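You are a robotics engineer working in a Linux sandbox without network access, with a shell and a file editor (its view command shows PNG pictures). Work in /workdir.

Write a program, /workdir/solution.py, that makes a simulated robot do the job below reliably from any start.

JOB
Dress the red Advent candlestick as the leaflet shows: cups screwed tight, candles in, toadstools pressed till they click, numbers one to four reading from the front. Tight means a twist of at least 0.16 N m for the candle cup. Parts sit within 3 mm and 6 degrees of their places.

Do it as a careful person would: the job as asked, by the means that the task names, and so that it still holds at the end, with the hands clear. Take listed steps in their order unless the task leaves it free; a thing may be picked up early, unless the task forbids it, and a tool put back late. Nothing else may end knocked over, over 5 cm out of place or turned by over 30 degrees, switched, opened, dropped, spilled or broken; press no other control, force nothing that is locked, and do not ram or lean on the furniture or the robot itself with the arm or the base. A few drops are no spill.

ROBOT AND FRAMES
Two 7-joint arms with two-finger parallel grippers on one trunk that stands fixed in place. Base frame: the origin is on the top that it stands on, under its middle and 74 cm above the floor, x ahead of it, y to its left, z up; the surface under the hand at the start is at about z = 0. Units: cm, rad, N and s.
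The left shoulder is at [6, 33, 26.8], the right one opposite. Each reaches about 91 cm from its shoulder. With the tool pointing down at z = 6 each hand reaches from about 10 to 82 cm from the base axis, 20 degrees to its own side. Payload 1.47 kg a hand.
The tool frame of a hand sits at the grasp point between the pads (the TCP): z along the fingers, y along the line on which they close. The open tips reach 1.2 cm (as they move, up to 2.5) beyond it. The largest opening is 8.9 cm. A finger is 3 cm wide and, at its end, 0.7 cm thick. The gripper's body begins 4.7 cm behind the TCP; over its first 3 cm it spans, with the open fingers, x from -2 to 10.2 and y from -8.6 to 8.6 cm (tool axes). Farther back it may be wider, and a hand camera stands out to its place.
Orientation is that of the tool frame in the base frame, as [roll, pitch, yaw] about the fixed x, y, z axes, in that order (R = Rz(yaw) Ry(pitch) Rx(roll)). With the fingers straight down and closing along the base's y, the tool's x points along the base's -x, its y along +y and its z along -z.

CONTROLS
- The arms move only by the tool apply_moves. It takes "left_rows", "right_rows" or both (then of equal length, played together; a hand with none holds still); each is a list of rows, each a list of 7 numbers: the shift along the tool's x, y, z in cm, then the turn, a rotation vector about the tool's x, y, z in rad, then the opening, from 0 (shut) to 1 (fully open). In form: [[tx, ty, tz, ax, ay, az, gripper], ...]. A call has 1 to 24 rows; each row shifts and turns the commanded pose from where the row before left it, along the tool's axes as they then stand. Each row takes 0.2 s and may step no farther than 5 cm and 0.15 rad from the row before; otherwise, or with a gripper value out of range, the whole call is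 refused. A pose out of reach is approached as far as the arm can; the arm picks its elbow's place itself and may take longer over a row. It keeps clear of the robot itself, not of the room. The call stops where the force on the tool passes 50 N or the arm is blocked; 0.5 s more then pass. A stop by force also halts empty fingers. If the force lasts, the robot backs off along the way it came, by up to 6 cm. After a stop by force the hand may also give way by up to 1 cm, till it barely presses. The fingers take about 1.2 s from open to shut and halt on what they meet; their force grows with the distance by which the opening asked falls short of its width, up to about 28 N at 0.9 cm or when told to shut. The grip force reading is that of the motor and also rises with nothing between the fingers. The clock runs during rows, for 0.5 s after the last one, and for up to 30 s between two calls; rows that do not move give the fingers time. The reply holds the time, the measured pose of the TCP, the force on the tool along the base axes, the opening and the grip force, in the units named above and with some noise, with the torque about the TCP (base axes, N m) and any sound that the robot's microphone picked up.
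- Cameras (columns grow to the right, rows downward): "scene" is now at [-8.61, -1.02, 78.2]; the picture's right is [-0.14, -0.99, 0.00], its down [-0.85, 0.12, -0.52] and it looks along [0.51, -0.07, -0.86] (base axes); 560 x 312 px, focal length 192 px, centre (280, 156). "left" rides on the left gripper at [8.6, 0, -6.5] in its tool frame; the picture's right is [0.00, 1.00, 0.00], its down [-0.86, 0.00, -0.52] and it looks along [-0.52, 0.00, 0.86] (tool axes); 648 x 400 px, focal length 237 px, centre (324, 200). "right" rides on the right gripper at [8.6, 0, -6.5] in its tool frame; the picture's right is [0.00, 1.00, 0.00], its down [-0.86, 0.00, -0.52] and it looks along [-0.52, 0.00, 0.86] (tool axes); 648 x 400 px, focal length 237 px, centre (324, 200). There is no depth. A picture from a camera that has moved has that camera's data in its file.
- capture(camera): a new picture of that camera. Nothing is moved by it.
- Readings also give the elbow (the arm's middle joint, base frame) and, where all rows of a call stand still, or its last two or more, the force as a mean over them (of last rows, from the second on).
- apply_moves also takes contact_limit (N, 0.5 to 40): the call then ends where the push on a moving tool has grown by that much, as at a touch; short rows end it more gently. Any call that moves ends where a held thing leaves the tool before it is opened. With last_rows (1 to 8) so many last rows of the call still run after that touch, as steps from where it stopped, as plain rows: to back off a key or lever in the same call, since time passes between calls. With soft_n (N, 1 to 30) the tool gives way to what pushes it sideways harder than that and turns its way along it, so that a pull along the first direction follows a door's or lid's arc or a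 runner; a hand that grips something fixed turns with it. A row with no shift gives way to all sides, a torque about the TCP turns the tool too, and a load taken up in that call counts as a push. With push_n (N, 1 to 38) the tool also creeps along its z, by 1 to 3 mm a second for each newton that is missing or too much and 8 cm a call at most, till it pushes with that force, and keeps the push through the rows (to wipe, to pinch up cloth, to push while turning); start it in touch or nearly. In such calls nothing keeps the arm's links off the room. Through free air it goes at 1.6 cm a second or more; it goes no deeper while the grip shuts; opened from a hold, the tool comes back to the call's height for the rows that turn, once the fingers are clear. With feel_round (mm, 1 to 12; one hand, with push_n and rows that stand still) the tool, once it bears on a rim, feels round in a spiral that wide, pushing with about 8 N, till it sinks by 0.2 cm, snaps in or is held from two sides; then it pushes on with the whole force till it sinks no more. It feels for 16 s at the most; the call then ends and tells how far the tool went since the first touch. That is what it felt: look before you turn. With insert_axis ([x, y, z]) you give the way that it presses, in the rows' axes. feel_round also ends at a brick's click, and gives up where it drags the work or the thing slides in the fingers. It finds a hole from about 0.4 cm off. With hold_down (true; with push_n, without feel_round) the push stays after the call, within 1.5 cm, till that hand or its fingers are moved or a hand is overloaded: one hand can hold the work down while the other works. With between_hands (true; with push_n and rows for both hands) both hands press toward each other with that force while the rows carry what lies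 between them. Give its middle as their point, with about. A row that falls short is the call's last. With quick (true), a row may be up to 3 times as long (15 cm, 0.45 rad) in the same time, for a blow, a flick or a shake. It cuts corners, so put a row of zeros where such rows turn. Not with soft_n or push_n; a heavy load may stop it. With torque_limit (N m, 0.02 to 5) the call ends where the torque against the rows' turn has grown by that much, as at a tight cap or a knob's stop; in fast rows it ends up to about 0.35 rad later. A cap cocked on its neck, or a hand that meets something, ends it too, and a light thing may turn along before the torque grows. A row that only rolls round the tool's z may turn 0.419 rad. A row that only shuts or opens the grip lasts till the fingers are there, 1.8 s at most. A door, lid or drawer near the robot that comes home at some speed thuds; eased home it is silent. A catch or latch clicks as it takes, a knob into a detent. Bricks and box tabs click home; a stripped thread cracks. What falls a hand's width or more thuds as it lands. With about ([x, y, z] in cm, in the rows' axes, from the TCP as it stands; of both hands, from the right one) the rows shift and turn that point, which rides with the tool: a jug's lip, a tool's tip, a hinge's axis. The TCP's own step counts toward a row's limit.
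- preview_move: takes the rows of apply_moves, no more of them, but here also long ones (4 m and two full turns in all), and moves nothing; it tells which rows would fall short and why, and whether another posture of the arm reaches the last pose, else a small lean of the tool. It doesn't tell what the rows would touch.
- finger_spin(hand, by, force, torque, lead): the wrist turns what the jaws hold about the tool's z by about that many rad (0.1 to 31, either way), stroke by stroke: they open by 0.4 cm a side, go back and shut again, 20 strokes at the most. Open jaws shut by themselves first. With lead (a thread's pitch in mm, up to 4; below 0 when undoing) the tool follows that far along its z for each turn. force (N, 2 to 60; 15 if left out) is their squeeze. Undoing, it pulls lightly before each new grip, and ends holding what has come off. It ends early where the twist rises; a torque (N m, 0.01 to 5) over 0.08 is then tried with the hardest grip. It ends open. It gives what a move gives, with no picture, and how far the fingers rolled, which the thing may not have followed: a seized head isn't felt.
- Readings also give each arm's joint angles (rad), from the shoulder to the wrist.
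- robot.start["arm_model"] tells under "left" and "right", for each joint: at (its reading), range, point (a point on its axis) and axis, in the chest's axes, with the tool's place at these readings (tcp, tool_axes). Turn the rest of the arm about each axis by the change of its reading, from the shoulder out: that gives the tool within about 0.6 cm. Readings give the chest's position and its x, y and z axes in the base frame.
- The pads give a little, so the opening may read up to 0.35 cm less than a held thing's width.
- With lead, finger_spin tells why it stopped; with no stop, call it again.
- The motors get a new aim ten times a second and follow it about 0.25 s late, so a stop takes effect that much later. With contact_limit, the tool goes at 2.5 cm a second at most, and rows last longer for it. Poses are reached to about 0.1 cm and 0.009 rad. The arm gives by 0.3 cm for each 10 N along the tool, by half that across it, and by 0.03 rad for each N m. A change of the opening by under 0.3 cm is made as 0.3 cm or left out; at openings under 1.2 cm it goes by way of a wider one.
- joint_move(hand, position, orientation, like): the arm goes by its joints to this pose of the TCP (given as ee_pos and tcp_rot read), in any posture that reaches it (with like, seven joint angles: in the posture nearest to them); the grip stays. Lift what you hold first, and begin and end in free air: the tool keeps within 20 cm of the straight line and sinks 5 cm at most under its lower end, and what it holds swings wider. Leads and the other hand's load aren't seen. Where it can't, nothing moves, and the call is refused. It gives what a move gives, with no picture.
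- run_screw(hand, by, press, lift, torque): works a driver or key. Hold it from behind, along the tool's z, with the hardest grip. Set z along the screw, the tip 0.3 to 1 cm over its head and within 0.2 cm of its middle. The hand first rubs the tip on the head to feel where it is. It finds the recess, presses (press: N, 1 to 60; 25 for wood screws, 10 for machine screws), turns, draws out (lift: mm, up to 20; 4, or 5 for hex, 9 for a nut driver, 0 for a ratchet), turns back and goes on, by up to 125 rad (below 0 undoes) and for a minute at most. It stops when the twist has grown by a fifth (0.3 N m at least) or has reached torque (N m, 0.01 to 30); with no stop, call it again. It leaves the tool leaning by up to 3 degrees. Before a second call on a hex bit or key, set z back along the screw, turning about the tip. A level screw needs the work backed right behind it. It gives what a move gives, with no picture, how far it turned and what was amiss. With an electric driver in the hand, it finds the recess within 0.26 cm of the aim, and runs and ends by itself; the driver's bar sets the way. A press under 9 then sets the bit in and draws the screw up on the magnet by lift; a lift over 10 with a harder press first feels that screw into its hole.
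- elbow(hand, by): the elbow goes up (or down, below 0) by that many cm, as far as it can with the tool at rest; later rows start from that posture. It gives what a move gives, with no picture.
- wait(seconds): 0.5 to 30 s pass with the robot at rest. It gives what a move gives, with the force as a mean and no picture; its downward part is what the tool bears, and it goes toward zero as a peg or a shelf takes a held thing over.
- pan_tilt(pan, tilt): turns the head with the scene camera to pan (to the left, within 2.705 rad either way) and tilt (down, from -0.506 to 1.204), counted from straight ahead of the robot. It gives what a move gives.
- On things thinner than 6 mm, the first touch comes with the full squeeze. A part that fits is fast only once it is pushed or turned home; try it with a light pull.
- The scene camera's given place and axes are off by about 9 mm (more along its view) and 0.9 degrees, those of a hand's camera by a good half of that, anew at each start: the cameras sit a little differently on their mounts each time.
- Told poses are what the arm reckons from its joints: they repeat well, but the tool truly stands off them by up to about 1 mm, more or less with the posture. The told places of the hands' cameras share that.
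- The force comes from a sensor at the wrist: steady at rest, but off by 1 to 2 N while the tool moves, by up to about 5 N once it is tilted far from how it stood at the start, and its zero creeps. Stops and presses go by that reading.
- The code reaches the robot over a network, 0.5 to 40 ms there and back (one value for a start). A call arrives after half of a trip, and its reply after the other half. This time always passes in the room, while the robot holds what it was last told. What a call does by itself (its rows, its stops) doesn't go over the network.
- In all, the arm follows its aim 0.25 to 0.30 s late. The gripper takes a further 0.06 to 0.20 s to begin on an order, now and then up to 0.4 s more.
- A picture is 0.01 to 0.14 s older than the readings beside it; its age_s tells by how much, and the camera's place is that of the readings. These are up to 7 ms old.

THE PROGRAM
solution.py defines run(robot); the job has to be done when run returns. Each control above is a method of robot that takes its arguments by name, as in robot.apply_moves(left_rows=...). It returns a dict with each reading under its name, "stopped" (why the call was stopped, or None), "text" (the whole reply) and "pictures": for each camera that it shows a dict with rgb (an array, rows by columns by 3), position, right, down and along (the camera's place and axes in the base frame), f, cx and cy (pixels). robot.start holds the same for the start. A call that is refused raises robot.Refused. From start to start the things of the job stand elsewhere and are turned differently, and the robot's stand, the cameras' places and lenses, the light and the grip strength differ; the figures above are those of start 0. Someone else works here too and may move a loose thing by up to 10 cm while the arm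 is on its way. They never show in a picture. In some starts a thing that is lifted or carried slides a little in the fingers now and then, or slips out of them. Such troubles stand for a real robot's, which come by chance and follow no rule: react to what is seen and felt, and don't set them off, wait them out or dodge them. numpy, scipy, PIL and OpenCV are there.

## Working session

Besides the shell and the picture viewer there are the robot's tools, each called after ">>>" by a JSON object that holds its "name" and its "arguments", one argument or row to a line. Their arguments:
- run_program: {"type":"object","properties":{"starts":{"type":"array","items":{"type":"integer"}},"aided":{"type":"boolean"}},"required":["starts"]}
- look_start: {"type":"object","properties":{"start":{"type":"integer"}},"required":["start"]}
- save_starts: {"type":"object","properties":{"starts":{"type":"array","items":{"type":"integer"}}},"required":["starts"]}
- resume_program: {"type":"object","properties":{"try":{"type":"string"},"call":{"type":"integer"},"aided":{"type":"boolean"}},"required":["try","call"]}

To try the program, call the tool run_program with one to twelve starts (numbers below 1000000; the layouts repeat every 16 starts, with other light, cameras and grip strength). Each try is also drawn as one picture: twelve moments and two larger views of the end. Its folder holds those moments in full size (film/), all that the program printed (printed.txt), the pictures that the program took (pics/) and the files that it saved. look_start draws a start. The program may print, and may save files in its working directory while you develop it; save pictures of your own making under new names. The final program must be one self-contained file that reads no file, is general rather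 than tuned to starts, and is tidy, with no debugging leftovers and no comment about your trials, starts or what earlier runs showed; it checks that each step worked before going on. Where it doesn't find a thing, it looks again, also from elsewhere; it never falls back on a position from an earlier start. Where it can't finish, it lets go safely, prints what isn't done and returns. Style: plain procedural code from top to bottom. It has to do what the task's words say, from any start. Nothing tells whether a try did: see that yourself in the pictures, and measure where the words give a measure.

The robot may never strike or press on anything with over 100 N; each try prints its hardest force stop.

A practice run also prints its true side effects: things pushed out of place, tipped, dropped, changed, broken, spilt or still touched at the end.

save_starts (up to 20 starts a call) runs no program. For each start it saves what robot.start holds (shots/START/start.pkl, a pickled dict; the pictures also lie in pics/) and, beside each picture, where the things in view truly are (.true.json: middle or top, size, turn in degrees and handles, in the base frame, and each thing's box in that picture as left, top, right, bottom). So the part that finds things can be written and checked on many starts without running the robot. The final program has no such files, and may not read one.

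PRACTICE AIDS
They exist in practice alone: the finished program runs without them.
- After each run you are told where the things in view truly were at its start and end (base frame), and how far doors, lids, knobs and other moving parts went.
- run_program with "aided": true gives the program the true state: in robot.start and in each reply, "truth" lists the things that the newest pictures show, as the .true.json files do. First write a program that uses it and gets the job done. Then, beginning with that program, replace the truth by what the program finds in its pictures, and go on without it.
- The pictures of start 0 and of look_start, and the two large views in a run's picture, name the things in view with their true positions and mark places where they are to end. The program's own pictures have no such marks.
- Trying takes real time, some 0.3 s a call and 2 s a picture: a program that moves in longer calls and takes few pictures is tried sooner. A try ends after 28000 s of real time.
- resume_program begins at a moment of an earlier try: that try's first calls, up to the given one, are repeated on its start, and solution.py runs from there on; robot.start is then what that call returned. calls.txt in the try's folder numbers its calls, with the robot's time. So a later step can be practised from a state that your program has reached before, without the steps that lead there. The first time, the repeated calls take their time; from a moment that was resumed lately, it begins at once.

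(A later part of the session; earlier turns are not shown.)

View /workdir/runs/002_start1/pics/000_scene.png

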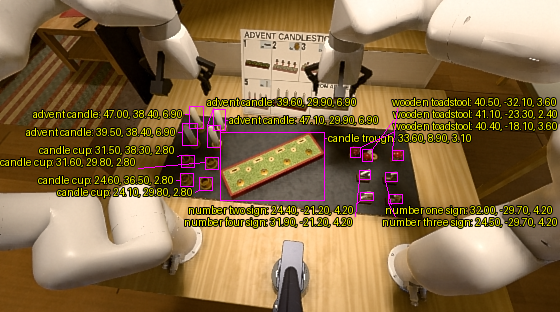

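```bash
cd /workdir; python3 -c "
import json,pickle
for s in range(16):
    d=pickle.load(open(f'shots/{s}/start.pkl','rb'))
    print('== start',s,'L',d['left_ee_pos'],'R',d['right_ee_pos'],[l for l in d['text'].split('\n') if 'pan' in l], [round(p['f'],1) for p in d['pictures'].values()], d['pictures']['scene']['position'])
    seen={}
    for c in ['scene','left','right']:
        for t in json.load(open(f'shots/{s}/pics/000_{c}.true.json'))['things']:
            seen[(t['name'],tuple(t['centre']))]=t
    for k in sorted(seen):
        t=seen[k]; print('  ',t['name'],t['centre'],t['size'],t['yaw'],t['tilt'],t['foot_top_z'],{a:b for a,b in t.items() if a not in ('name','centre','size','yaw','tilt','foot_top_z','box')} or '')
"
```

```text
== start 0 L [49.19, 8.77, 34.98] R [39.01, -24.9, 33.63] ['head pan, tilt: [-0.138, 1.026]'] [192.5, 236.7, 236.7] [-8.61 -1.02 78.2 ]
   advent candle [40.0, 18.5, 6.9] [2.2, 2.2, 11.9] -90.0 0 [0.9, 12.8] 
   advent candle [40.0, 27.0, 6.9] [2.2, 2.2, 11.9] -90.0 0 [0.9, 12.8] 
   advent candle [47.5, 18.5, 6.9] [2.2, 2.2, 11.9] -90.0 0 [0.9, 12.8] 
   advent candle [47.5, 27.0, 6.9] [2.2, 2.2, 11.9] -90.0 0 [0.9, 12.8] 
   candle cup [22.6, 19.2, 2.8] [4.0, 4.0, 3.8] -105.0 0 [0.9, 4.7] 
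   candle cup [24.5, 27.0, 2.8] [4.0, 4.0, 3.8] -90.0 0 [0.9, 4.7] 
   candle cup [31.7, 20.3, 2.8] [4.0, 4.0, 3.8] -16.0 0 [0.9, 4.7] 
   candle cup [32.0, 27.0, 2.8] [4.0, 4.0, 3.8] -90.0 0 [0.9, 4.7] 
   candle trough [33.5, -8.0, 3.1] [34.0, 10.0, 4.3] 135.0 0 [0.9, 5.2] 
   number four sign [32.0, -32.5, 4.2] [3.0, 0.6, 6.1] -90.0 0 [1.1, 7.2] 
   number one sign [32.0, -41.0, 4.2] [3.0, 0.6, 6.1] -90.0 0 [1.1, 7.2] 
   number three sign [24.5, -41.0, 4.2] [3.0, 0.6, 6.1] -90.0 0 [1.1, 7.2] 
   number two sign [24.5, -32.5, 4.2] [3.0, 0.6, 6.1] -90.0 0 [1.1, 7.2] 
   wooden toadstool [37.0, -45.9, 2.4] [3.0, 3.0, 5.0] -142.0 92 [0.5, 4.3] 
   wooden toadstool [40.5, -36.5, 3.6] [3.0, 3.0, 5.0] -90.0 0 [1.1, 6.1] 
   wooden toadstool [40.5, -29.5, 3.6] [3.0, 3.0, 5.0] -90.0 0 [1.1, 6.1] 
== start 1 L [35.88, 29.29, 33.33] R [45.64, -7.53, 26.05] ['head pan, tilt: [0.119, 1.026]'] [251.9, 236.7, 236.7] [-8.6   0.88 78.2 ]
   advent candle [39.5, 38.4, 6.9] [2.2, 2.2, 11.9] -90.0 0 [0.9, 12.8] 
   advent candle [39.6, 29.9, 6.9] [2.2, 2.2, 11.9] -90.0 0 [0.9, 12.8] 
   advent candle [47.0, 38.4, 6.9] [2.2, 2.2, 11.9] -90.0 0 [0.9, 12.8] 
   advent candle [47.1, 29.9, 6.9] [2.2, 2.2, 11.9] -90.0 0 [0.9, 12.8] 
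   candle cup [24.1, 29.8, 2.8] [4.0, 4.0, 3.8] -90.0 0 [0.9, 4.7] 
   candle cup [24.6, 36.5, 2.8] [4.0, 4.0, 3.8] -117.0 0 [0.9, 4.7] 
   candle cup [31.5, 38.3, 2.8] [4.0, 4.0, 3.8] -90.0 0 [0.9, 4.7] 
   candle cup [31.6, 29.8, 2.8] [4.0, 4.0, 3.8] -90.0 0 [0.9, 4.7] 
   candle trough [33.6, 8.9, 3.1] [34.0, 10.0, 4.3] 123.0 0 [0.9, 5.2] 
   number four sign [31.9, -21.2, 4.2] [3.0, 0.6, 6.1] -90.0 0 [1.1, 7.2] 
   number one sign [32.0, -29.7, 4.2] [3.0, 0.6, 6.1] -90.0 0 [1.1, 7.2] 
   number three sign [24.5, -29.7, 4.2] [3.0, 0.6, 6.1] -90.0 0 [1.1, 7.2] 
   number two sign [24.4, -21.2, 4.2] [3.0, 0.6, 6.1] -90.0 0 [1.1, 7.2] 
   wooden toadstool [40.4, -18.1, 3.6] [3.0, 3.0, 5.0] -90.0 0 [1.1, 6.1] 
   wooden toadstool [40.5, -32.1, 3.6] [3.0, 3.0, 5.0] -90.0 0 [1.1, 6.1] 
   wooden toadstool [41.1, -23.3, 2.4] [3.0, 3.0, 5.0] 148.0 92 [0.9, 4.0] 
== start 2 L [28.88, 65.86, 26.92] R [44.62, -12.3, 28.55] ['head pan, tilt: [0.072, 1.087]'] [229.1, 236.7, 236.7] [-9.03  0.5  77.75]
   advent candle [39.2, 30.0, 6.9] [2.2, 2.2, 11.9] -90.0 0 [0.9, 12.8] 
   advent candle [39.2, 38.5, 6.9] [2.2, 2.2, 11.9] -90.0 0 [0.9, 12.8] 
   advent candle [46.7, 30.0, 6.9] [2.2, 2.2, 11.9] -90.0 0 [0.9, 12.8] 
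   advent candle [46.7, 38.5, 6.9] [2.2, 2.2, 11.9] -90.0 0 [0.9, 12.8] 
   candle cup [23.7, 30.0, 2.8] [4.0, 4.0, 3.8] -90.0 0 [0.9, 4.7] 
   candle cup [23.7, 38.5, 2.8] [4.0, 4.0, 3.8] -90.0 0 [0.9, 4.7] 
   candle cup [30.5, 36.9, 2.8] [4.0, 4.0, 3.8] -95.0 0 [0.9, 4.7] 
   candle cup [31.2, 30.0, 2.8] [4.0, 4.0, 3.8] -90.0 0 [0.9, 4.7] 
   candle trough [19.9, 0.2, 3.1] [34.0, 10.0, 4.3] -101.0 0 [0.9, 5.2] 
   number four sign [31.4, -21.0, 4.2] [3.0, 0.6, 6.1] -90.0 0 [1.1, 7.2] 
   number one sign [31.4, -29.5, 4.2] [3.0, 0.6, 6.1] -90.0 0 [1.1, 7.2] 
   number three sign [23.9, -29.5, 4.2] [3.0, 0.6, 6.1] -90.0 0 [1.1, 7.2] 
   number two sign [23.9, -21.0, 4.2] [3.0, 0.6, 6.1] -90.0 0 [1.1, 7.2] 
   wooden toadstool [39.9, -32.0, 3.6] [3.0, 3.0, 5.0] -90.0 0 [1.1, 6.1] 
   wooden toadstool [39.9, -25.0, 3.6] [3.0, 3.0, 5.0] -90.0 0 [1.1, 6.1] 
   wooden toadstool [39.9, -18.0, 3.6] [3.0, 3.0, 5.0] -90.0 0 [1.1, 6.1] 
== start 3 L [44.39, 13.32, 29.17] R [35.7, -16.1, 32.2] ['head pan, tilt: [-0.04, 1.075]'] [242.0, 236.7, 236.7] [-8.92 -0.28 77.85]
   advent candle [39.9, 20.7, 6.9] [2.2, 2.2, 11.9] -92.0 0 [0.9, 12.8] 
   advent candle [40.1, 29.2, 6.9] [2.2, 2.2, 11.9] -92.0 0 [0.9, 12.8] 
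   advent candle [47.4, 20.5, 6.9] [2.2, 2.2, 11.9] -92.0 0 [0.9, 12.8] 
   advent candle [47.6, 29.0, 6.9] [2.2, 2.2, 11.9] -92.0 0 [0.9, 12.8] 
   candle cup [24.4, 21.2, 2.8] [4.0, 4.0, 3.8] -92.0 0 [0.9, 4.7] 
   candle cup [25.9, 31.2, 2.8] [4.0, 4.0, 3.8] 0.0 0 [0.9, 4.7] 
   candle cup [31.3, 19.2, 2.8] [4.0, 4.0, 3.8] 148.0 0 [0.9, 4.7] 
   candle cup [32.1, 29.5, 2.8] [4.0, 4.0, 3.8] -92.0 0 [0.9, 4.7] 
   candle trough [20.7, -7.2, 3.1] [34.0, 10.0, 4.3] -75.0 0 [0.9, 5.2] 
   number four sign [30.3, -30.0, 4.2] [3.0, 0.6, 6.1] -92.0 0 [1.1, 7.2] 
   number one sign [30.0, -38.5, 4.2] [3.0, 0.6, 6.1] -92.0 0 [1.1, 7.2] 
   number three sign [22.5, -38.2, 4.2] [3.0, 0.6, 6.1] -92.0 0 [1.1, 7.2] 
   number two sign [22.8, -29.8, 4.2] [3.0, 0.6, 6.1] -92.0 0 [1.1, 7.2] 
   wooden toadstool [38.4, -41.3, 3.6] [3.0, 3.0, 5.0] -92.0 0 [1.1, 6.1] 
   wooden toadstool [38.6, -34.3, 3.6] [3.0, 3.0, 5.0] -92.0 0 [1.1, 6.1] 
   wooden toadstool [38.8, -27.3, 3.6] [3.0, 3.0, 5.0] -92.0 0 [1.1, 6.1] 
== start 4 L [48.51, 35.03, 26.97] R [38.44, -7.71, 34.37] ['head pan, tilt: [-0.094, 1.117]'] [248.0, 236.7, 236.7] [-9.28 -0.64 77.55]
   advent candle [38.7, 27.2, 6.9] [2.2, 2.2, 11.9] -90.0 0 [0.9, 12.8] 
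   advent candle [38.7, 35.7, 6.9] [2.2, 2.2, 11.9] -90.0 0 [0.9, 12.8] 
   advent candle [46.2, 27.2, 6.9] [2.2, 2.2, 11.9] -90.0 0 [0.9, 12.8] 
   advent candle [46.2, 35.7, 6.9] [2.2, 2.2, 11.9] -90.0 0 [0.9, 12.8] 
   candle cup [23.2, 35.8, 2.8] [4.0, 4.0, 3.8] -90.0 0 [0.9, 4.7] 
   candle cup [24.7, 28.9, 2.8] [4.0, 4.0, 3.8] 6.0 0 [0.9, 4.7] 
   candle cup [30.7, 27.2, 2.8] [4.0, 4.0, 3.8] -90.0 0 [0.9, 4.7] 
   candle cup [30.7, 35.7, 2.8] [4.0, 4.0, 3.8] -90.0 0 [0.9, 4.7] 
   candle trough [28.9, -0.3, 2.9] [34.0, 10.0, 4.3] -176.0 0 [0.6, 5.2] 
   number four sign [30.7, -23.8, 4.2] [3.0, 0.6, 6.1] -90.0 0 [1.1, 7.2] 
   number one sign [30.6, -32.3, 4.2] [3.0, 0.6, 6.1] -90.0 0 [1.1, 7.2] 
   number three sign [23.1, -32.2, 4.2] [3.0, 0.6, 6.1] -90.0 0 [1.1, 7.2] 
   number two sign [23.2, -23.7, 4.2] [3.0, 0.6, 6.1] -90.0 0 [1.1, 7.2] 
   wooden toadstool [36.3, -20.2, 2.4] [3.0, 3.0, 5.0] -99.0 92 [0.9, 4.0] 
   wooden toadstool [39.1, -34.8, 3.6] [3.0, 3.0, 5.0] -90.0 0 [1.1, 6.1] 
   wooden toadstool [39.1, -27.8, 3.6] [3.0, 3.0, 5.0] -90.0 0 [1.1, 6.1] 
== start 5 L [43.01, 37.84, 30.18] R [38.48, -7.56, 32.31] ['head pan, tilt: [-0.07, 1.141]'] [213.5, 236.7, 236.7] [-9.47 -0.46 77.39]
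   advent candle [39.8, 28.9, 6.9] [2.2, 2.2, 11.9] -93.0 0 [0.9, 12.8] 
   advent candle [40.2, 37.4, 6.9] [2.2, 2.2, 11.9] -93.0 0 [0.9, 12.8] 
   advent candle [47.3, 28.5, 6.9] [2.2, 2.2, 11.9] -93.0 0 [0.9, 12.8] 
   advent candle [47.7, 37.0, 6.9] [2.2, 2.2, 11.9] -93.0 0 [0.9, 12.8] 
   black craft board [35.6, 3.5, 1.6] [86.0, 34.0, 3.1] -93.0 0 [0.0, 3.1] 
   candle cup [24.3, 29.6, 2.8] [4.0, 4.0, 3.8] -93.0 0 [0.9, 4.7] 
   candle cup [31.5, 27.4, 2.8] [4.0, 4.0, 3.8] 117.0 0 [0.9, 4.7] 
   candle cup [33.4, 36.8, 2.8] [4.0, 4.0, 3.8] 105.0 0 [0.9, 4.7] 
   candle trough [18.8, 5.3, 3.1] [34.0, 10.0, 4.3] 77.0 0 [0.9, 5.2] 
   number four sign [29.4, -21.7, 4.2] [3.0, 0.6, 6.1] -93.0 0 [1.1, 7.2] 
   number one sign [29.0, -30.2, 4.2] [3.0, 0.6, 6.1] -93.0 0 [1.1, 7.2] 
   number three sign [21.5, -29.8, 4.2] [3.0, 0.6, 6.1] -93.0 0 [1.1, 7.2] 
   number two sign [21.9, -21.3, 4.2] [3.0, 0.6, 6.1] -93.0 0 [1.1, 7.2] 
   wooden toadstool [37.4, -33.1, 3.6] [3.0, 3.0, 5.0] -93.0 0 [1.1, 6.1] 
   wooden toadstool [37.7, -26.1, 3.6] [3.0, 3.0, 5.0] -93.0 0 [1.1, 6.1] 
   wooden toadstool [38.0, -19.1, 3.6] [3.0, 3.0, 5.0] -93.0 0 [1.1, 6.1] 
== start 6 L [28.48, 66.09, 29.09] R [38.45, -7.52, 31.84] ['head pan, tilt: [0.18, 1.012]'] [190.1, 236.7, 236.7] [-8.56  1.35 78.3 ]
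   advent candle [39.6, 29.0, 6.9] [2.2, 2.2, 11.9] -91.0 0 [0.9, 12.8] 
   advent candle [39.7, 37.5, 6.9] [2.2, 2.2, 11.9] -91.0 0 [0.9, 12.8] 
   advent candle [47.1, 28.9, 6.9] [2.2, 2.2, 11.9] -91.0 0 [0.9, 12.8] 
   advent candle [47.2, 37.4, 6.9] [2.2, 2.2, 11.9] -91.0 0 [0.9, 12.8] 
   candle cup [24.1, 29.2, 2.8] [4.0, 4.0, 3.8] -91.0 0 [0.9, 4.7] 
   candle cup [24.7, 36.9, 2.8] [4.0, 4.0, 3.8] 124.0 0 [0.9, 4.7] 
   candle cup [31.6, 29.1, 2.8] [4.0, 4.0, 3.8] -91.0 0 [0.9, 4.7] 
   candle cup [31.7, 37.6, 2.8] [4.0, 4.0, 3.8] -91.0 0 [0.9, 4.7] 
   candle trough [31.0, 5.7, 3.1] [34.0, 10.0, 4.3] -73.0 0 [0.9, 5.2] 
   number four sign [31.0, -21.9, 4.2] [3.0, 0.6, 6.1] -91.0 0 [1.1, 7.2] 
   number one sign [30.9, -30.4, 4.2] [3.0, 0.6, 6.1] -91.0 0 [1.1, 7.2] 
   number three sign [23.4, -30.3, 4.2] [3.0, 0.6, 6.1] -91.0 0 [1.1, 7.2] 
   number two sign [23.5, -21.8, 4.2] [3.0, 0.6, 6.1] -91.0 0 [1.1, 7.2] 
   wooden toadstool [39.4, -33.0, 3.6] [3.0, 3.0, 5.0] -91.0 0 [1.1, 6.1] 
   wooden toadstool [39.6, -19.0, 3.6] [3.0, 3.0, 5.0] -91.0 0 [1.1, 6.1] 
   wooden toadstool [39.7, -23.6, 2.4] [3.0, 3.0, 5.0] -4.0 92 [0.9, 4.0] 
== start 7 L [36.79, 28.13, 31.39] R [38.33, -8.08, 29.47] ['head pan, tilt: [-0.005, 1.093]'] [236.8, 236.7, 236.7] [-9.060e+00 -4.000e-02  7.772e+01]
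   advent candle [39.9, 30.8, 6.9] [2.2, 2.2, 11.9] -91.0 0 [0.9, 12.8] 
   advent candle [40.1, 39.3, 6.9] [2.2, 2.2, 11.9] -91.0 0 [0.9, 12.8] 
   advent candle [47.4, 30.7, 6.9] [2.2, 2.2, 11.9] -91.0 0 [0.9, 12.8] 
   advent candle [47.6, 39.2, 6.9] [2.2, 2.2, 11.9] -91.0 0 [0.9, 12.8] 
   candle cup [24.4, 31.1, 2.8] [4.0, 4.0, 3.8] -91.0 0 [0.9, 4.7] 
   candle cup [24.6, 39.6, 2.8] [4.0, 4.0, 3.8] -91.0 0 [0.9, 4.7] 
   candle cup [31.6, 38.4, 2.8] [4.0, 4.0, 3.8] -158.0 0 [0.9, 4.7] 
   candle cup [33.6, 29.3, 2.8] [4.0, 4.0, 3.8] 33.0 0 [0.9, 4.7] 
   candle trough [31.8, 0.3, 3.1] [34.0, 10.0, 4.3] -20.0 0 [0.9, 5.2] 
   number four sign [31.1, -20.0, 4.2] [3.0, 0.6, 6.1] -91.0 0 [1.1, 7.2] 
   number one sign [30.9, -28.5, 4.2] [3.0, 0.6, 6.1] -91.0 0 [1.1, 7.2] 
   number three sign [23.4, -28.4, 4.2] [3.0, 0.6, 6.1] -91.0 0 [1.1, 7.2] 
   number two sign [23.6, -19.9, 4.2] [3.0, 0.6, 6.1] -91.0 0 [1.1, 7.2] 
   wooden toadstool [39.4, -31.2, 3.6] [3.0, 3.0, 5.0] -91.0 0 [1.1, 6.1] 
   wooden toadstool [39.5, -24.2, 3.6] [3.0, 3.0, 5.0] -91.0 0 [1.1, 6.1] 
   wooden toadstool [39.6, -17.2, 3.6] [3.0, 3.0, 5.0] -91.0 0 [1.1, 6.1] 
== start 8 L [45.33, 22.2, 26.44] R [36.24, -14.9, 36.3] ['head pan, tilt: [-0.126, 1.084]'] [223.2, 236.7, 236.7] [-9.03 -0.89 77.79]
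   advent candle [39.3, 24.2, 6.9] [2.2, 2.2, 11.9] -91.0 0 [0.9, 12.8] 
   advent candle [39.4, 32.7, 6.9] [2.2, 2.2, 11.9] -91.0 0 [0.9, 12.8] 
   advent candle [46.8, 24.1, 6.9] [2.2, 2.2, 11.9] -91.0 0 [0.9, 12.8] 
   advent candle [46.9, 32.6, 6.9] [2.2, 2.2, 11.9] -91.0 0 [0.9, 12.8] 
   candle cup [23.8, 24.4, 2.8] [4.0, 4.0, 3.8] -91.0 0 [0.9, 4.7] 
   candle cup [23.9, 32.9, 2.8] [4.0, 4.0, 3.8] -91.0 0 [0.9, 4.7] 
   candle cup [31.3, 24.3, 2.8] [4.0, 4.0, 3.8] -91.0 0 [0.9, 4.7] 
   candle cup [32.6, 33.0, 2.8] [4.0, 4.0, 3.8] 80.0 0 [0.9, 4.7] 
   candle trough [25.2, -1.8, 3.1] [34.0, 10.0, 4.3] -102.0 0 [0.9, 5.2] 
   number four sign [30.7, -26.7, 4.2] [3.0, 0.6, 6.1] -91.0 0 [1.1, 7.2] 
   number one sign [30.6, -35.2, 4.2] [3.0, 0.6, 6.1] -91.0 0 [1.1, 7.2] 
   number three sign [23.1, -35.1, 4.2] [3.0, 0.6, 6.1] -91.0 0 [1.1, 7.2] 
   number two sign [23.2, -26.6, 4.2] [3.0, 0.6, 6.1] -91.0 0 [1.1, 7.2] 
   wooden toadstool [39.2, -23.8, 3.6] [3.0, 3.0, 5.0] -91.0 0 [1.1, 6.1] 
   wooden toadstool [40.3, -35.8, 2.1] [3.0, 3.0, 5.0] 96.0 73 [-0.5, 4.6] 
   wooden toadstool [40.7, -29.2, 2.4] [3.0, 3.0, 5.0] -26.0 92 [0.9, 4.0] 
== start 9 L [37.85, 26.63, 34.25] R [38.28, -8.27, 34.14] ['head pan, tilt: [0.126, 1.089]'] [214.2, 236.7, 236.7] [-9.08  0.88 77.75]
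   advent candle [39.1, 39.3, 6.9] [2.2, 2.2, 11.9] -89.0 0 [0.9, 12.8] 
   advent candle [39.3, 30.8, 6.9] [2.2, 2.2, 11.9] -89.0 0 [0.9, 12.8] 
   advent candle [46.6, 39.5, 6.9] [2.2, 2.2, 11.9] -89.0 0 [0.9, 12.8] 
   advent candle [46.8, 31.0, 6.9] [2.2, 2.2, 11.9] -89.0 0 [0.9, 12.8] 
   candle cup [22.4, 37.5, 2.8] [4.0, 4.0, 3.8] 3.0 0 [0.9, 4.7] 
   candle cup [23.3, 29.1, 2.8] [4.0, 4.0, 3.8] 149.0 0 [0.9, 4.7] 
   candle cup [31.3, 30.7, 2.8] [4.0, 4.0, 3.8] -89.0 0 [0.9, 4.7] 
   candle cup [32.2, 37.3, 2.8] [4.0, 4.0, 3.8] 77.0 0 [0.9, 4.7] 
   candle trough [26.8, 6.2, 2.9] [34.0, 10.0, 4.3] 152.0 1 [0.6, 5.3] 
   number four sign [32.4, -20.3, 4.2] [3.0, 0.6, 6.1] -89.0 0 [1.1, 7.2] 
   number one sign [32.6, -28.8, 4.2] [3.0, 0.6, 6.1] -89.0 0 [1.1, 7.2] 
   number three sign [25.1, -29.0, 4.2] [3.0, 0.6, 6.1] -89.0 0 [1.1, 7.2] 
   number two sign [24.9, -20.5, 4.2] [3.0, 0.6, 6.1] -89.0 0 [1.1, 7.2] 
   wooden toadstool [38.4, -30.8, 2.4] [3.0, 3.0, 5.0] -93.0 92 [0.9, 4.0] 
   wooden toadstool [40.8, -17.1, 3.6] [3.0, 3.0, 5.0] -89.0 0 [1.1, 6.1] 
   wooden toadstool [41.0, -24.1, 3.6] [3.0, 3.0, 5.0] -89.0 0 [1.1, 6.1] 
== start 10 L [52.41, 40.06, 27.87] R [38.63, -6.6, 33.38] ['head pan, tilt: [0.152, 1.037]'] [227.4, 236.7, 236.7] [-8.7   1.12 78.13]
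   advent candle [39.7, 28.8, 6.9] [2.2, 2.2, 11.9] -91.0 0 [0.9, 12.8] 
   advent candle [39.8, 37.3, 6.9] [2.2, 2.2, 11.9] -91.0 0 [0.9, 12.8] 
   advent candle [47.2, 28.7, 6.9] [2.2, 2.2, 11.9] -91.0 0 [0.9, 12.8] 
   advent candle [47.3, 37.2, 6.9] [2.2, 2.2, 11.9] -91.0 0 [0.9, 12.8] 
   candle cup [24.2, 29.0, 2.8] [4.0, 4.0, 3.8] -91.0 0 [0.9, 4.7] 
   candle cup [24.3, 37.5, 2.8] [4.0, 4.0, 3.8] -91.0 0 [0.9, 4.7] 
   candle cup [31.7, 28.9, 2.8] [4.0, 4.0, 3.8] -91.0 0 [0.9, 4.7] 
   candle cup [31.8, 37.4, 2.8] [4.0, 4.0, 3.8] -91.0 0 [0.9, 4.7] 
   candle trough [32.5, 4.9, 3.1] [34.0, 10.0, 4.3] -137.0 0 [0.9, 5.2] 
   number four sign [31.2, -22.1, 4.2] [3.0, 0.6, 6.1] -91.0 0 [1.1, 7.2] 
   number one sign [31.1, -30.6, 4.2] [3.0, 0.6, 6.1] -91.0 0 [1.1, 7.2] 
   number three sign [23.6, -30.5, 4.2] [3.0, 0.6, 6.1] -91.0 0 [1.1, 7.2] 
   number two sign [23.7, -22.0, 4.2] [3.0, 0.6, 6.1] -91.0 0 [1.1, 7.2] 
   wooden toadstool [39.6, -33.2, 3.6] [3.0, 3.0, 5.0] -91.0 0 [1.1, 6.1] 
   wooden toadstool [39.7, -26.2, 3.6] [3.0, 3.0, 5.0] -91.0 0 [1.1, 6.1] 
   wooden toadstool [39.7, -19.2, 3.6] [3.0, 3.0, 5.0] -91.0 0 [1.1, 6.1] 
== start 11 L [33.09, 21.12, 36.76] R [45.0, -10.84, 28.38] ['head pan, tilt: [-0.033, 1.124]'] [239.9, 236.7, 236.7] [-9.32 -0.22 77.51]
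   advent candle [40.0, 28.5, 6.9] [2.2, 2.2, 11.9] -90.0 0 [0.9, 12.8] 
   advent candle [40.0, 37.0, 6.9] [2.2, 2.2, 11.9] -90.0 0 [0.9, 12.8] 
   advent candle [47.5, 28.5, 6.9] [2.2, 2.2, 11.9] -90.0 0 [0.9, 12.8] 
   advent candle [47.5, 37.0, 6.9] [2.2, 2.2, 11.9] -90.0 0 [0.9, 12.8] 
   candle cup [24.5, 28.5, 2.8] [4.0, 4.0, 3.8] -90.0 0 [0.9, 4.7] 
   candle cup [25.7, 35.4, 2.8] [4.0, 4.0, 3.8] 148.0 0 [0.9, 4.7] 
   candle cup [33.6, 28.4, 2.8] [4.0, 4.0, 3.8] -130.0 0 [0.9, 4.7] 
   candle cup [33.8, 35.9, 2.8] [4.0, 4.0, 3.8] 100.0 0 [0.9, 4.7] 
   candle trough [26.0, -3.9, 2.9] [34.0, 10.0, 4.3] 163.0 1 [0.6, 5.3] 
   number four sign [32.0, -22.5, 4.2] [3.0, 0.6, 6.1] -90.0 0 [1.1, 7.2] 
   number one sign [32.0, -31.0, 4.2] [3.0, 0.6, 6.1] -90.0 0 [1.1, 7.2] 
   number three sign [24.5, -31.0, 4.2] [3.0, 0.6, 6.1] -90.0 0 [1.1, 7.2] 
   number two sign [24.5, -22.5, 4.2] [3.0, 0.6, 6.1] -90.0 0 [1.1, 7.2] 
   wooden toadstool [38.5, -22.1, 2.4] [3.0, 3.0, 5.0] 114.0 92 [0.5, 4.3] 
   wooden toadstool [40.5, -33.5, 3.6] [3.0, 3.0, 5.0] -90.0 0 [1.1, 6.1] 
   wooden toadstool [40.5, -19.5, 3.6] [3.0, 3.0, 5.0] -90.0 0 [1.1, 6.1] 
== start 12 L [38.06, 35.47, 30.92] R [46.17, 3.03, 27.55] ['head pan, tilt: [-0.005, 1.117]'] [188.1, 236.7, 236.7] [-9.250e+00 -4.000e-02  7.756e+01]
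   advent candle [38.7, 43.3, 6.9] [2.2, 2.2, 11.9] -89.0 0 [0.9, 12.8] 
   advent candle [38.9, 34.8, 6.9] [2.2, 2.2, 11.9] -89.0 0 [0.9, 12.8] 
   advent candle [46.2, 43.4, 6.9] [2.2, 2.2, 11.9] -89.0 0 [0.9, 12.8] 
   advent candle [46.4, 34.9, 6.9] [2.2, 2.2, 11.9] -89.0 0 [0.9, 12.8] 
   candle cup [23.2, 42.0, 2.8] [4.0, 4.0, 3.8] -35.0 0 [0.9, 4.7] 
   candle cup [23.4, 34.5, 2.8] [4.0, 4.0, 3.8] -89.0 0 [0.9, 4.7] 
   candle cup [30.7, 43.1, 2.8] [4.0, 4.0, 3.8] -89.0 0 [0.9, 4.7] 
   candle cup [30.9, 34.6, 2.8] [4.0, 4.0, 3.8] -89.0 0 [0.9, 4.7] 
   candle trough [23.3, 9.6, 3.1] [34.0, 10.0, 4.3] -112.0 0 [0.9, 5.2] 
   number four sign [32.0, -16.4, 4.2] [3.0, 0.6, 6.1] -89.0 0 [1.1, 7.2] 
   number one sign [32.2, -24.9, 4.2] [3.0, 0.6, 6.1] -89.0 0 [1.1, 7.2] 
   number three sign [24.7, -25.0, 4.2] [3.0, 0.6, 6.1] -89.0 0 [1.1, 7.2] 
   number two sign [24.5, -16.5, 4.2] [3.0, 0.6, 6.1] -89.0 0 [1.1, 7.2] 
   wooden toadstool [40.4, -13.2, 3.6] [3.0, 3.0, 5.0] -89.0 0 [1.1, 6.1] 
   wooden toadstool [40.6, -20.2, 3.6] [3.0, 3.0, 5.0] -89.0 0 [1.1, 6.1] 
   wooden toadstool [43.0, -28.1, 2.4] [3.0, 3.0, 5.0] -111.0 92 [0.9, 4.0] 
== start 13 L [40.6, 49.58, 30.64] R [39.0, 3.12, 28.3] ['head pan, tilt: [0.347, 1.049]'] [201.5, 236.7, 236.7] [-9.15  2.48 78.03]
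   advent candle [38.3, 43.6, 6.9] [2.2, 2.2, 11.9] -88.0 0 [0.9, 12.8] 
   advent candle [38.5, 35.1, 6.9] [2.2, 2.2, 11.9] -88.0 0 [0.9, 12.8] 
   advent candle [45.8, 43.9, 6.9] [2.2, 2.2, 11.9] -88.0 0 [0.9, 12.8] 
   advent candle [46.0, 35.4, 6.9] [2.2, 2.2, 11.9] -88.0 0 [0.9, 12.8] 
   black craft board [36.3, 9.5, 1.6] [86.0, 34.0, 3.1] -88.0 0 [0.0, 3.1] 
   candle cup [30.3, 43.4, 2.8] [4.0, 4.0, 3.8] -88.0 0 [0.9, 4.7] 
   candle cup [30.5, 34.9, 2.8] [4.0, 4.0, 3.8] -88.0 0 [0.9, 4.7] 
   candle trough [26.3, 12.4, 3.1] [34.0, 10.0, 4.3] 60.0 0 [0.9, 5.2] 
   candlestick leaflet [66.4, 2.6, 13.3] [42.0, 19.3, 26.5] -89.0 0 [0.0, 26.5] 
   number four sign [32.1, -16.1, 4.2] [3.0, 0.6, 6.1] -88.0 0 [1.1, 7.2] 
   number one sign [32.4, -24.6, 4.2] [3.0, 0.6, 6.1] -88.0 0 [1.1, 7.2] 
   number three sign [24.9, -24.8, 4.2] [3.0, 0.6, 6.1] -88.0 0 [1.1, 7.2] 
   number two sign [24.7, -16.3, 4.2] [3.0, 0.6, 6.1] -88.0 0 [1.1, 7.2] 
   wooden toadstool [40.5, -12.8, 3.6] [3.0, 3.0, 5.0] -88.0 0 [1.1, 6.1] 
   wooden toadstool [40.8, -19.8, 3.6] [3.0, 3.0, 5.0] -88.0 0 [1.1, 6.1] 
   wooden toadstool [42.5, -23.9, 2.4] [3.0, 3.0, 5.0] 36.0 92 [0.5, 4.3] 
== start 14 L [34.77, 17.97, 35.26] R [37.34, -11.62, 32.81] ['head pan, tilt: [-0.089, 1.07]'] [240.9, 236.7, 236.7] [-8.89 -0.64 77.89]
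   advent candle [39.1, 23.5, 6.9] [2.2, 2.2, 11.9] -90.0 0 [0.9, 12.8] 
   advent candle [39.1, 32.0, 6.9] [2.2, 2.2, 11.9] -90.0 0 [0.9, 12.8] 
   advent candle [46.6, 23.5, 6.9] [2.2, 2.2, 11.9] -90.0 0 [0.9, 12.8] 
   advent candle [46.6, 32.0, 6.9] [2.2, 2.2, 11.9] -90.0 0 [0.9, 12.8] 
   candle cup [21.8, 23.0, 2.8] [4.0, 4.0, 3.8] -69.0 0 [0.9, 4.7] 
   candle cup [23.6, 31.9, 2.8] [4.0, 4.0, 3.8] -90.0 0 [0.9, 4.7] 
   candle cup [31.1, 32.0, 2.8] [4.0, 4.0, 3.8] -90.0 0 [0.9, 4.7] 
   candle cup [33.0, 22.9, 2.8] [4.0, 4.0, 3.8] 13.0 0 [0.9, 4.7] 
   candle trough [33.5, -2.9, 3.1] [34.0, 10.0, 4.3] 71.0 0 [0.9, 5.2] 
   number four sign [31.3, -27.6, 4.2] [3.0, 0.6, 6.1] -90.0 0 [1.1, 7.2] 
   number one sign [31.3, -36.0, 4.2] [3.0, 0.6, 6.1] -90.0 0 [1.1, 7.2] 
   number three sign [23.8, -36.1, 4.2] [3.0, 0.6, 6.1] -90.0 0 [1.1, 7.2] 
   number two sign [23.8, -27.6, 4.2] [3.0, 0.6, 6.1] -90.0 0 [1.1, 7.2] 
   wooden toadstool [37.2, -39.1, 2.4] [3.0, 3.0, 5.0] -162.0 92 [0.5, 4.3] 
   wooden toadstool [39.7, -24.5, 3.6] [3.0, 3.0, 5.0] -90.0 0 [1.1, 6.1] 
   wooden toadstool [39.8, -31.5, 3.6] [3.0, 3.0, 5.0] -90.0 0 [1.1, 6.1] 
== start 15 L [46.39, 30.61, 26.05] R [37.69, -10.75, 31.8] ['head pan, tilt: [0.065, 1.105]'] [189.7, 236.7, 236.7] [-9.16  0.45 77.64]
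   advent candle [39.0, 37.2, 6.9] [2.2, 2.2, 11.9] -89.0 0 [0.9, 12.8] 
   advent candle [39.2, 28.7, 6.9] [2.2, 2.2, 11.9] -89.0 0 [0.9, 12.8] 
   advent candle [46.5, 37.3, 6.9] [2.2, 2.2, 11.9] -89.0 0 [0.9, 12.8] 
   advent candle [46.7, 28.8, 6.9] [2.2, 2.2, 11.9] -89.0 0 [0.9, 12.8] 
   candle cup [23.7, 28.4, 2.8] [4.0, 4.0, 3.8] -89.0 0 [0.9, 4.7] 
   candle cup [24.8, 38.8, 2.8] [4.0, 4.0, 3.8] -29.0 0 [0.9, 4.7] 
   candle cup [31.0, 37.0, 2.8] [4.0, 4.0, 3.8] -89.0 0 [0.9, 4.7] 
   candle cup [31.2, 28.5, 2.8] [4.0, 4.0, 3.8] -89.0 0 [0.9, 4.7] 
   candle trough [15.3, 1.8, 2.6] [34.0, 10.0, 4.3] 105.0 3 [-0.1, 5.3] 
   number four sign [32.3, -22.5, 4.2] [3.0, 0.6, 6.1] -89.0 0 [1.1, 7.2] 
   number one sign [32.5, -31.0, 4.2] [3.0, 0.6, 6.1] -89.0 0 [1.1, 7.2] 
   number three sign [25.0, -31.1, 4.2] [3.0, 0.6, 6.1] -89.0 0 [1.1, 7.2] 
   number two sign [24.8, -22.6, 4.2] [3.0, 0.6, 6.1] -89.0 0 [1.1, 7.2] 
   wooden toadstool [40.7, -19.3, 3.6] [3.0, 3.0, 5.0] -89.0 0 [1.1, 6.1] 
   wooden toadstool [40.9, -26.3, 3.6] [3.0, 3.0, 5.0] -89.0 0 [1.1, 6.1] 
   wooden toadstool [41.0, -33.3, 3.6] [3.0, 3.0, 5.0] -89.0 0 [1.1, 6.1] 
```

```bash
cd /workdir; mkdir -p v; python3 -c "
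import pickle,cv2,numpy as np
ims=[]
for s in range(16):
    d=pickle.load(open(f'shots/{s}/start.pkl','rb'))
    im=d['pictures']['scene']['rgb'][20:240,130:430,::-1]
    im=cv2.resize(im,None,fx=1.6,fy=1.6,interpolation=cv2.INTER_CUBIC)
    cv2.putText(im,str(s),(5,20),0,0.7,(0,255,255),2)
    ims.append(im)
cv2.imwrite('v/scenes.png',np.vstack([np.hstack(ims[i*4:i*4+4]) for i in range(4)]))
d=pickle.load(open('shots/0/start.pkl','rb'))
im=d['pictures']['left']['rgb'][::-1,::-1,::-1]
cv2.imwrite('v/leaf.png',cv2.resize(im[30:260,270:648],None,fx=4,fy=4,interpolation=cv2.INTER_CUBIC))
"
```

```text
(no output)
```

View /workdir/v/scenes.png

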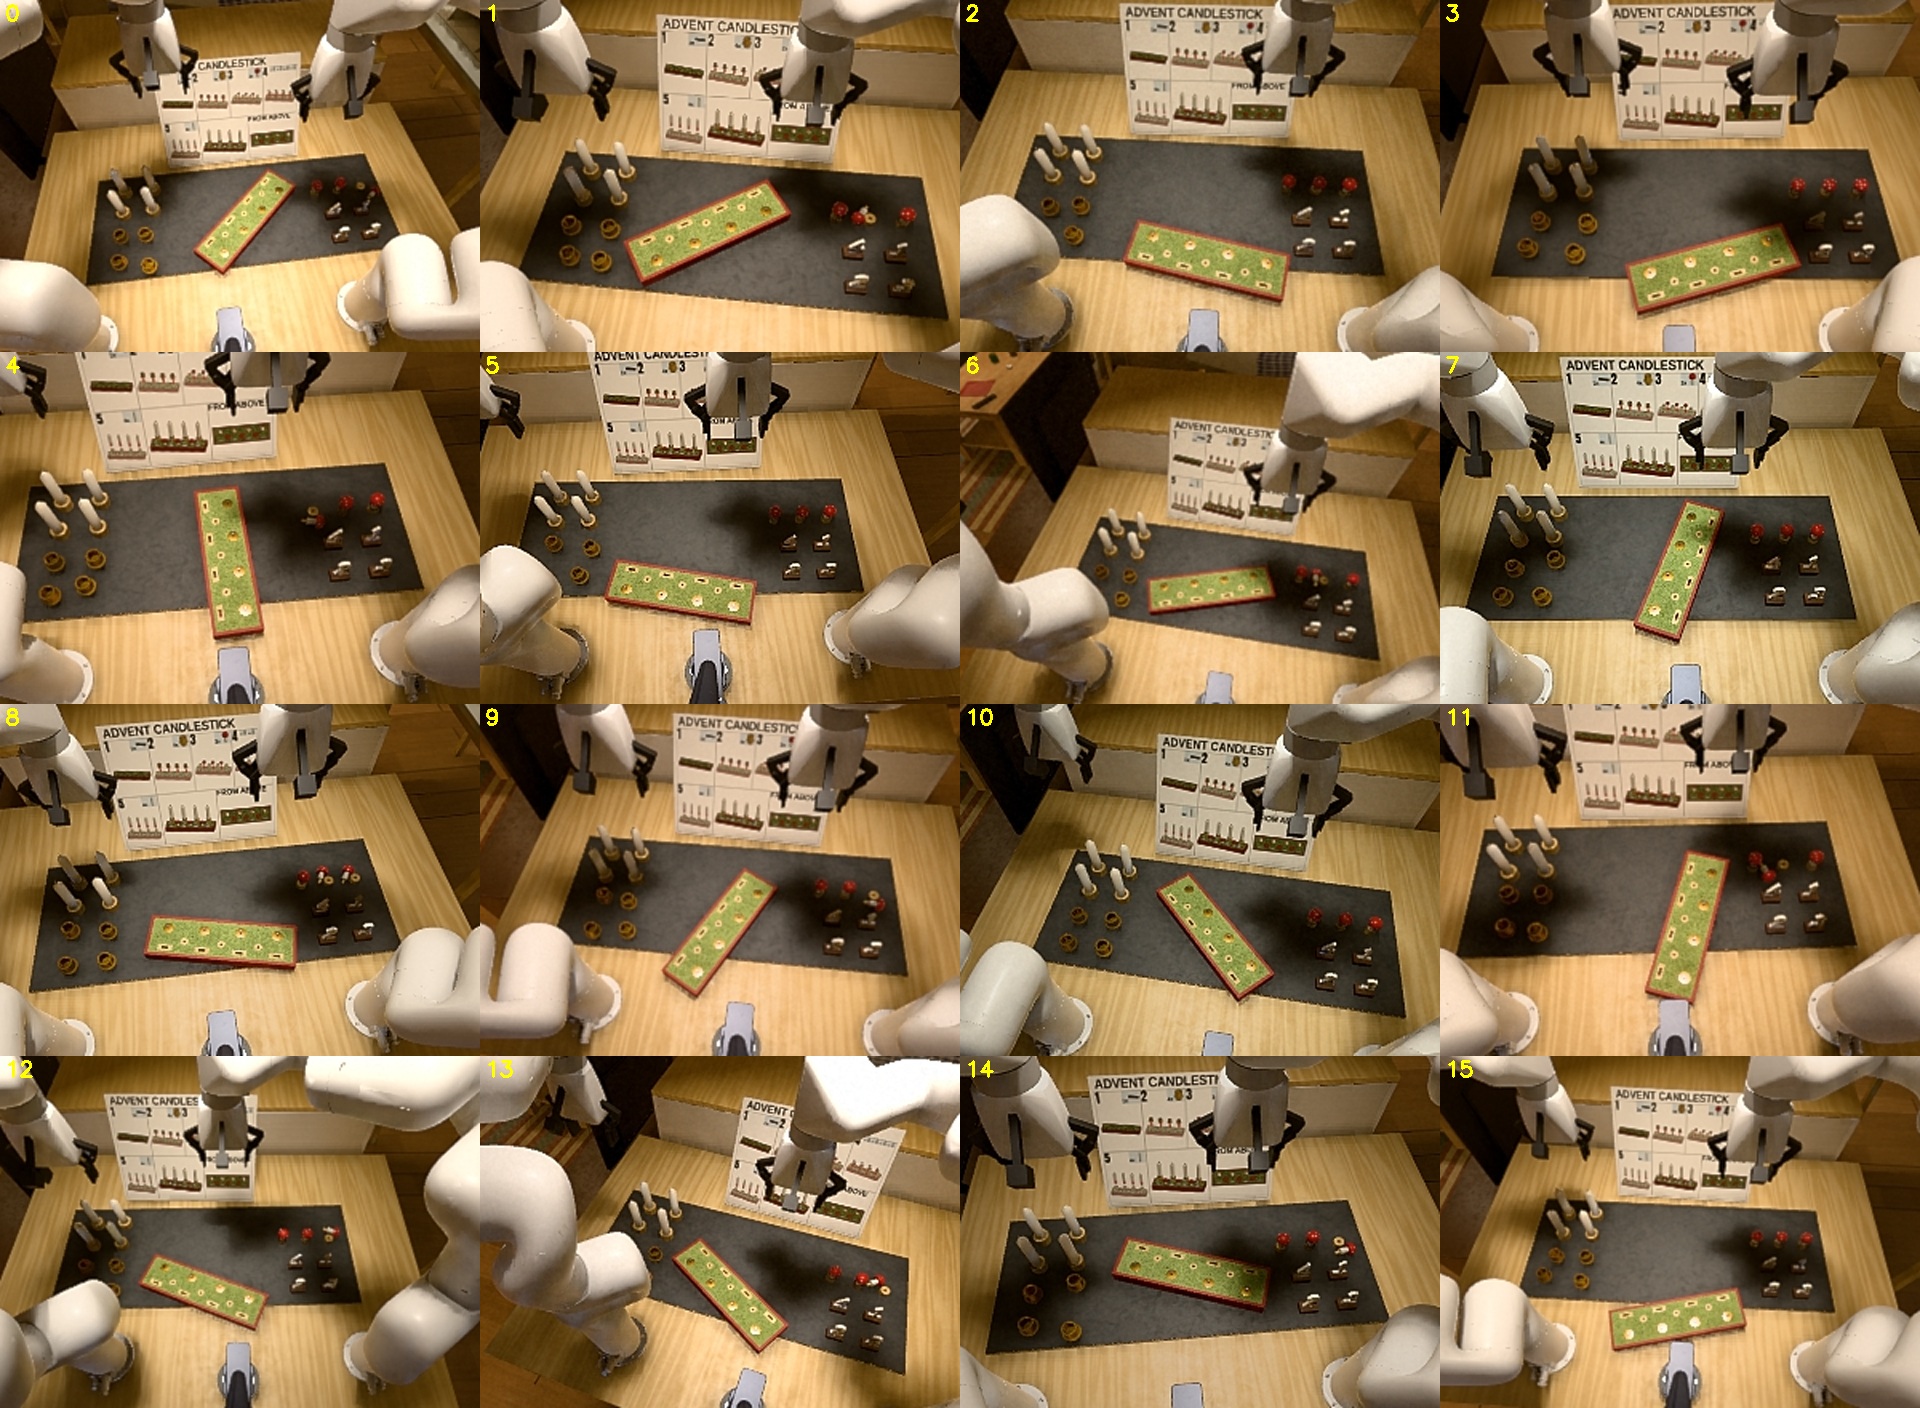

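View /workdir/v/leaf.png

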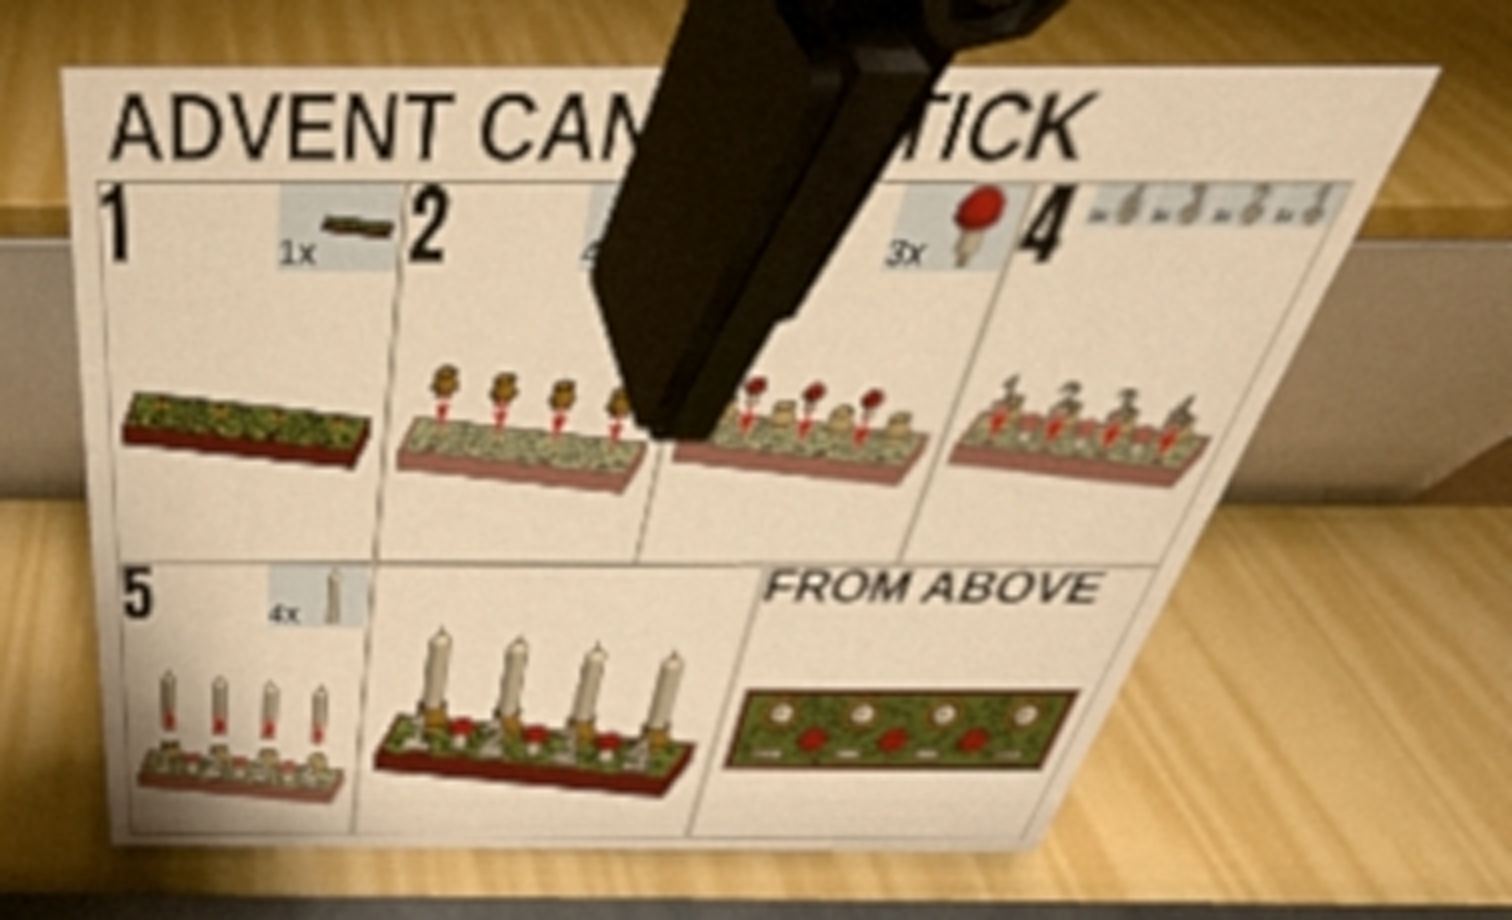

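```bash
cd /workdir; cat > lib.py <<'EOF'
import numpy as np, cv2, time, pickle
from scipy.spatial.transform import Rotation as Rot
np.set_printoptions(precision=3, suppress=True, linewidth=200)
S={}
def init(robot):
    S['r']=robot; S['last']=robot.start; S['grip']={h:min(1,robot.start[h+'_opening']/8.88) for h in ('left','right')}
def pose(h):
    d=S['last']; return np.array(d[h+'_ee_pos'],float), Rot.from_euler('xyz',d[h+'_tcp_rot']).as_matrix()
def down(yaw,pitch=0):
    """yaw: heading (deg) in which the camera looks; pitch>0 leans the fingers forward"""
    return Rot.from_euler('z',yaw,degrees=True).as_matrix()@Rot.from_euler('y',-pitch,degrees=True).as_matrix()@np.diag([-1.,1,-1])
def call(name,**k):
    t=time.time(); d=getattr(S['r'],name)(**k)
    if 'left_ee_pos' in d: S['last']=d
    return d
def rows_to(p0,R0,p,R,g,step=4.5,turn=0.14):
    rv=Rot.from_matrix(R0.T@R).as_rotvec()
    n=int(max(1,np.ceil(np.linalg.norm(p-p0)/step),np.ceil(np.linalg.norm(rv)/turn)))
    rows=[];Rc=R0
    for i in range(n):
        rows.append([*map(float,Rc.T@(p-p0)/n),*map(float,rv/n),float(g)])
        Rc=Rc@Rot.from_rotvec(rv/n).as_matrix()
    return rows
def go(h,p,R=None,g=None,step=4.5,**k):
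    p0,R0=pose(h)
    if R is None: R=R0
    if g is None: g=S['grip'][h]
    S['grip'][h]=g
    rows=rows_to(p0,R0,np.array(p,float),R,g,step)
    for i in range(0,len(rows),24):
        d=call('apply_moves',**{h+'_rows':rows[i:i+24]},**k)
        if d['stopped']: print('STOPPED',d['stopped']); break
    return d
def grip(h,g):
    S['grip'][h]=g
    return call('apply_moves',**{h+'_rows':[[0,0,0,0,0,0,g]]})
def shot(h,name):
    d=call('capture',camera=h); p=d['pictures'][h]
    cv2.imwrite(name+'.png',p['rgb'][:,:,::-1])
    pickle.dump({'pic':p,'pose':pose(h) if h!='scene' else None,'truth':d.get('truth')},open(name+'.pkl','wb'))
    return p
def look(h,target,dist,yaw,pitch,g=None):
    R=down(yaw,pitch); cam=np.array(target,float)-dist*R@np.array([-0.517,0,0.856])
    return go(h,cam-R@np.array([8.6,0,-6.5]),R,g)
EOF
cat > main.py <<'EOF'
def run(robot):
    init(robot)
    print(robot.start['truth'])
    t=time.time()
    d=go('left',[40,22,28],down(0)); print(d['text']); print({k:v for k,v in d.items() if k not in('pictures','text','truth')}, list(d['pictures']),time.time()-t)
    t=time.time()
    d=call('capture',camera='left'); print(d['text']); print(list(d), list(d['pictures']),time.time()-t)
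    look('left',[23,22,3],18,0,-10); shot('left','cups1')
    look('left',[23,22,3],18,0,10); shot('left','cups2')
    look('left',[40,22,8],22,0,10); shot('left','candles')
    go('left',[35,25,30],down(0))
    look('right',[24.5,-36,5],17,0,20); shot('right','signs1')
    look('right',[32,-36,5],17,0,20); shot('right','signs2')
    look('right',[40,-38,4],17,0,10); shot('right','toads1')
    look('right',[38,-44,3],16,0,-20); shot('right','toads2')
    go('right',[35,-30,25],down(0))
    look('right',[33.5,-8,5],24,45,-30); shot('right','trough1')
    look('right',[33.5,-8,5],15,45,-10); shot('right','trough2')
    look('right',[33.5,-8,5],17,45,15); shot('right','trough3')
    go('right',[35,-30,30],down(0))
    go('left',[45,30,30],down(0))
    look('left',[66,-5,13],24,0,30); shot('left','leaf')
    go('left',[45,30,30],down(0))
EOF
cat lib.py main.py > solution.py
```

```text
(no output)
```

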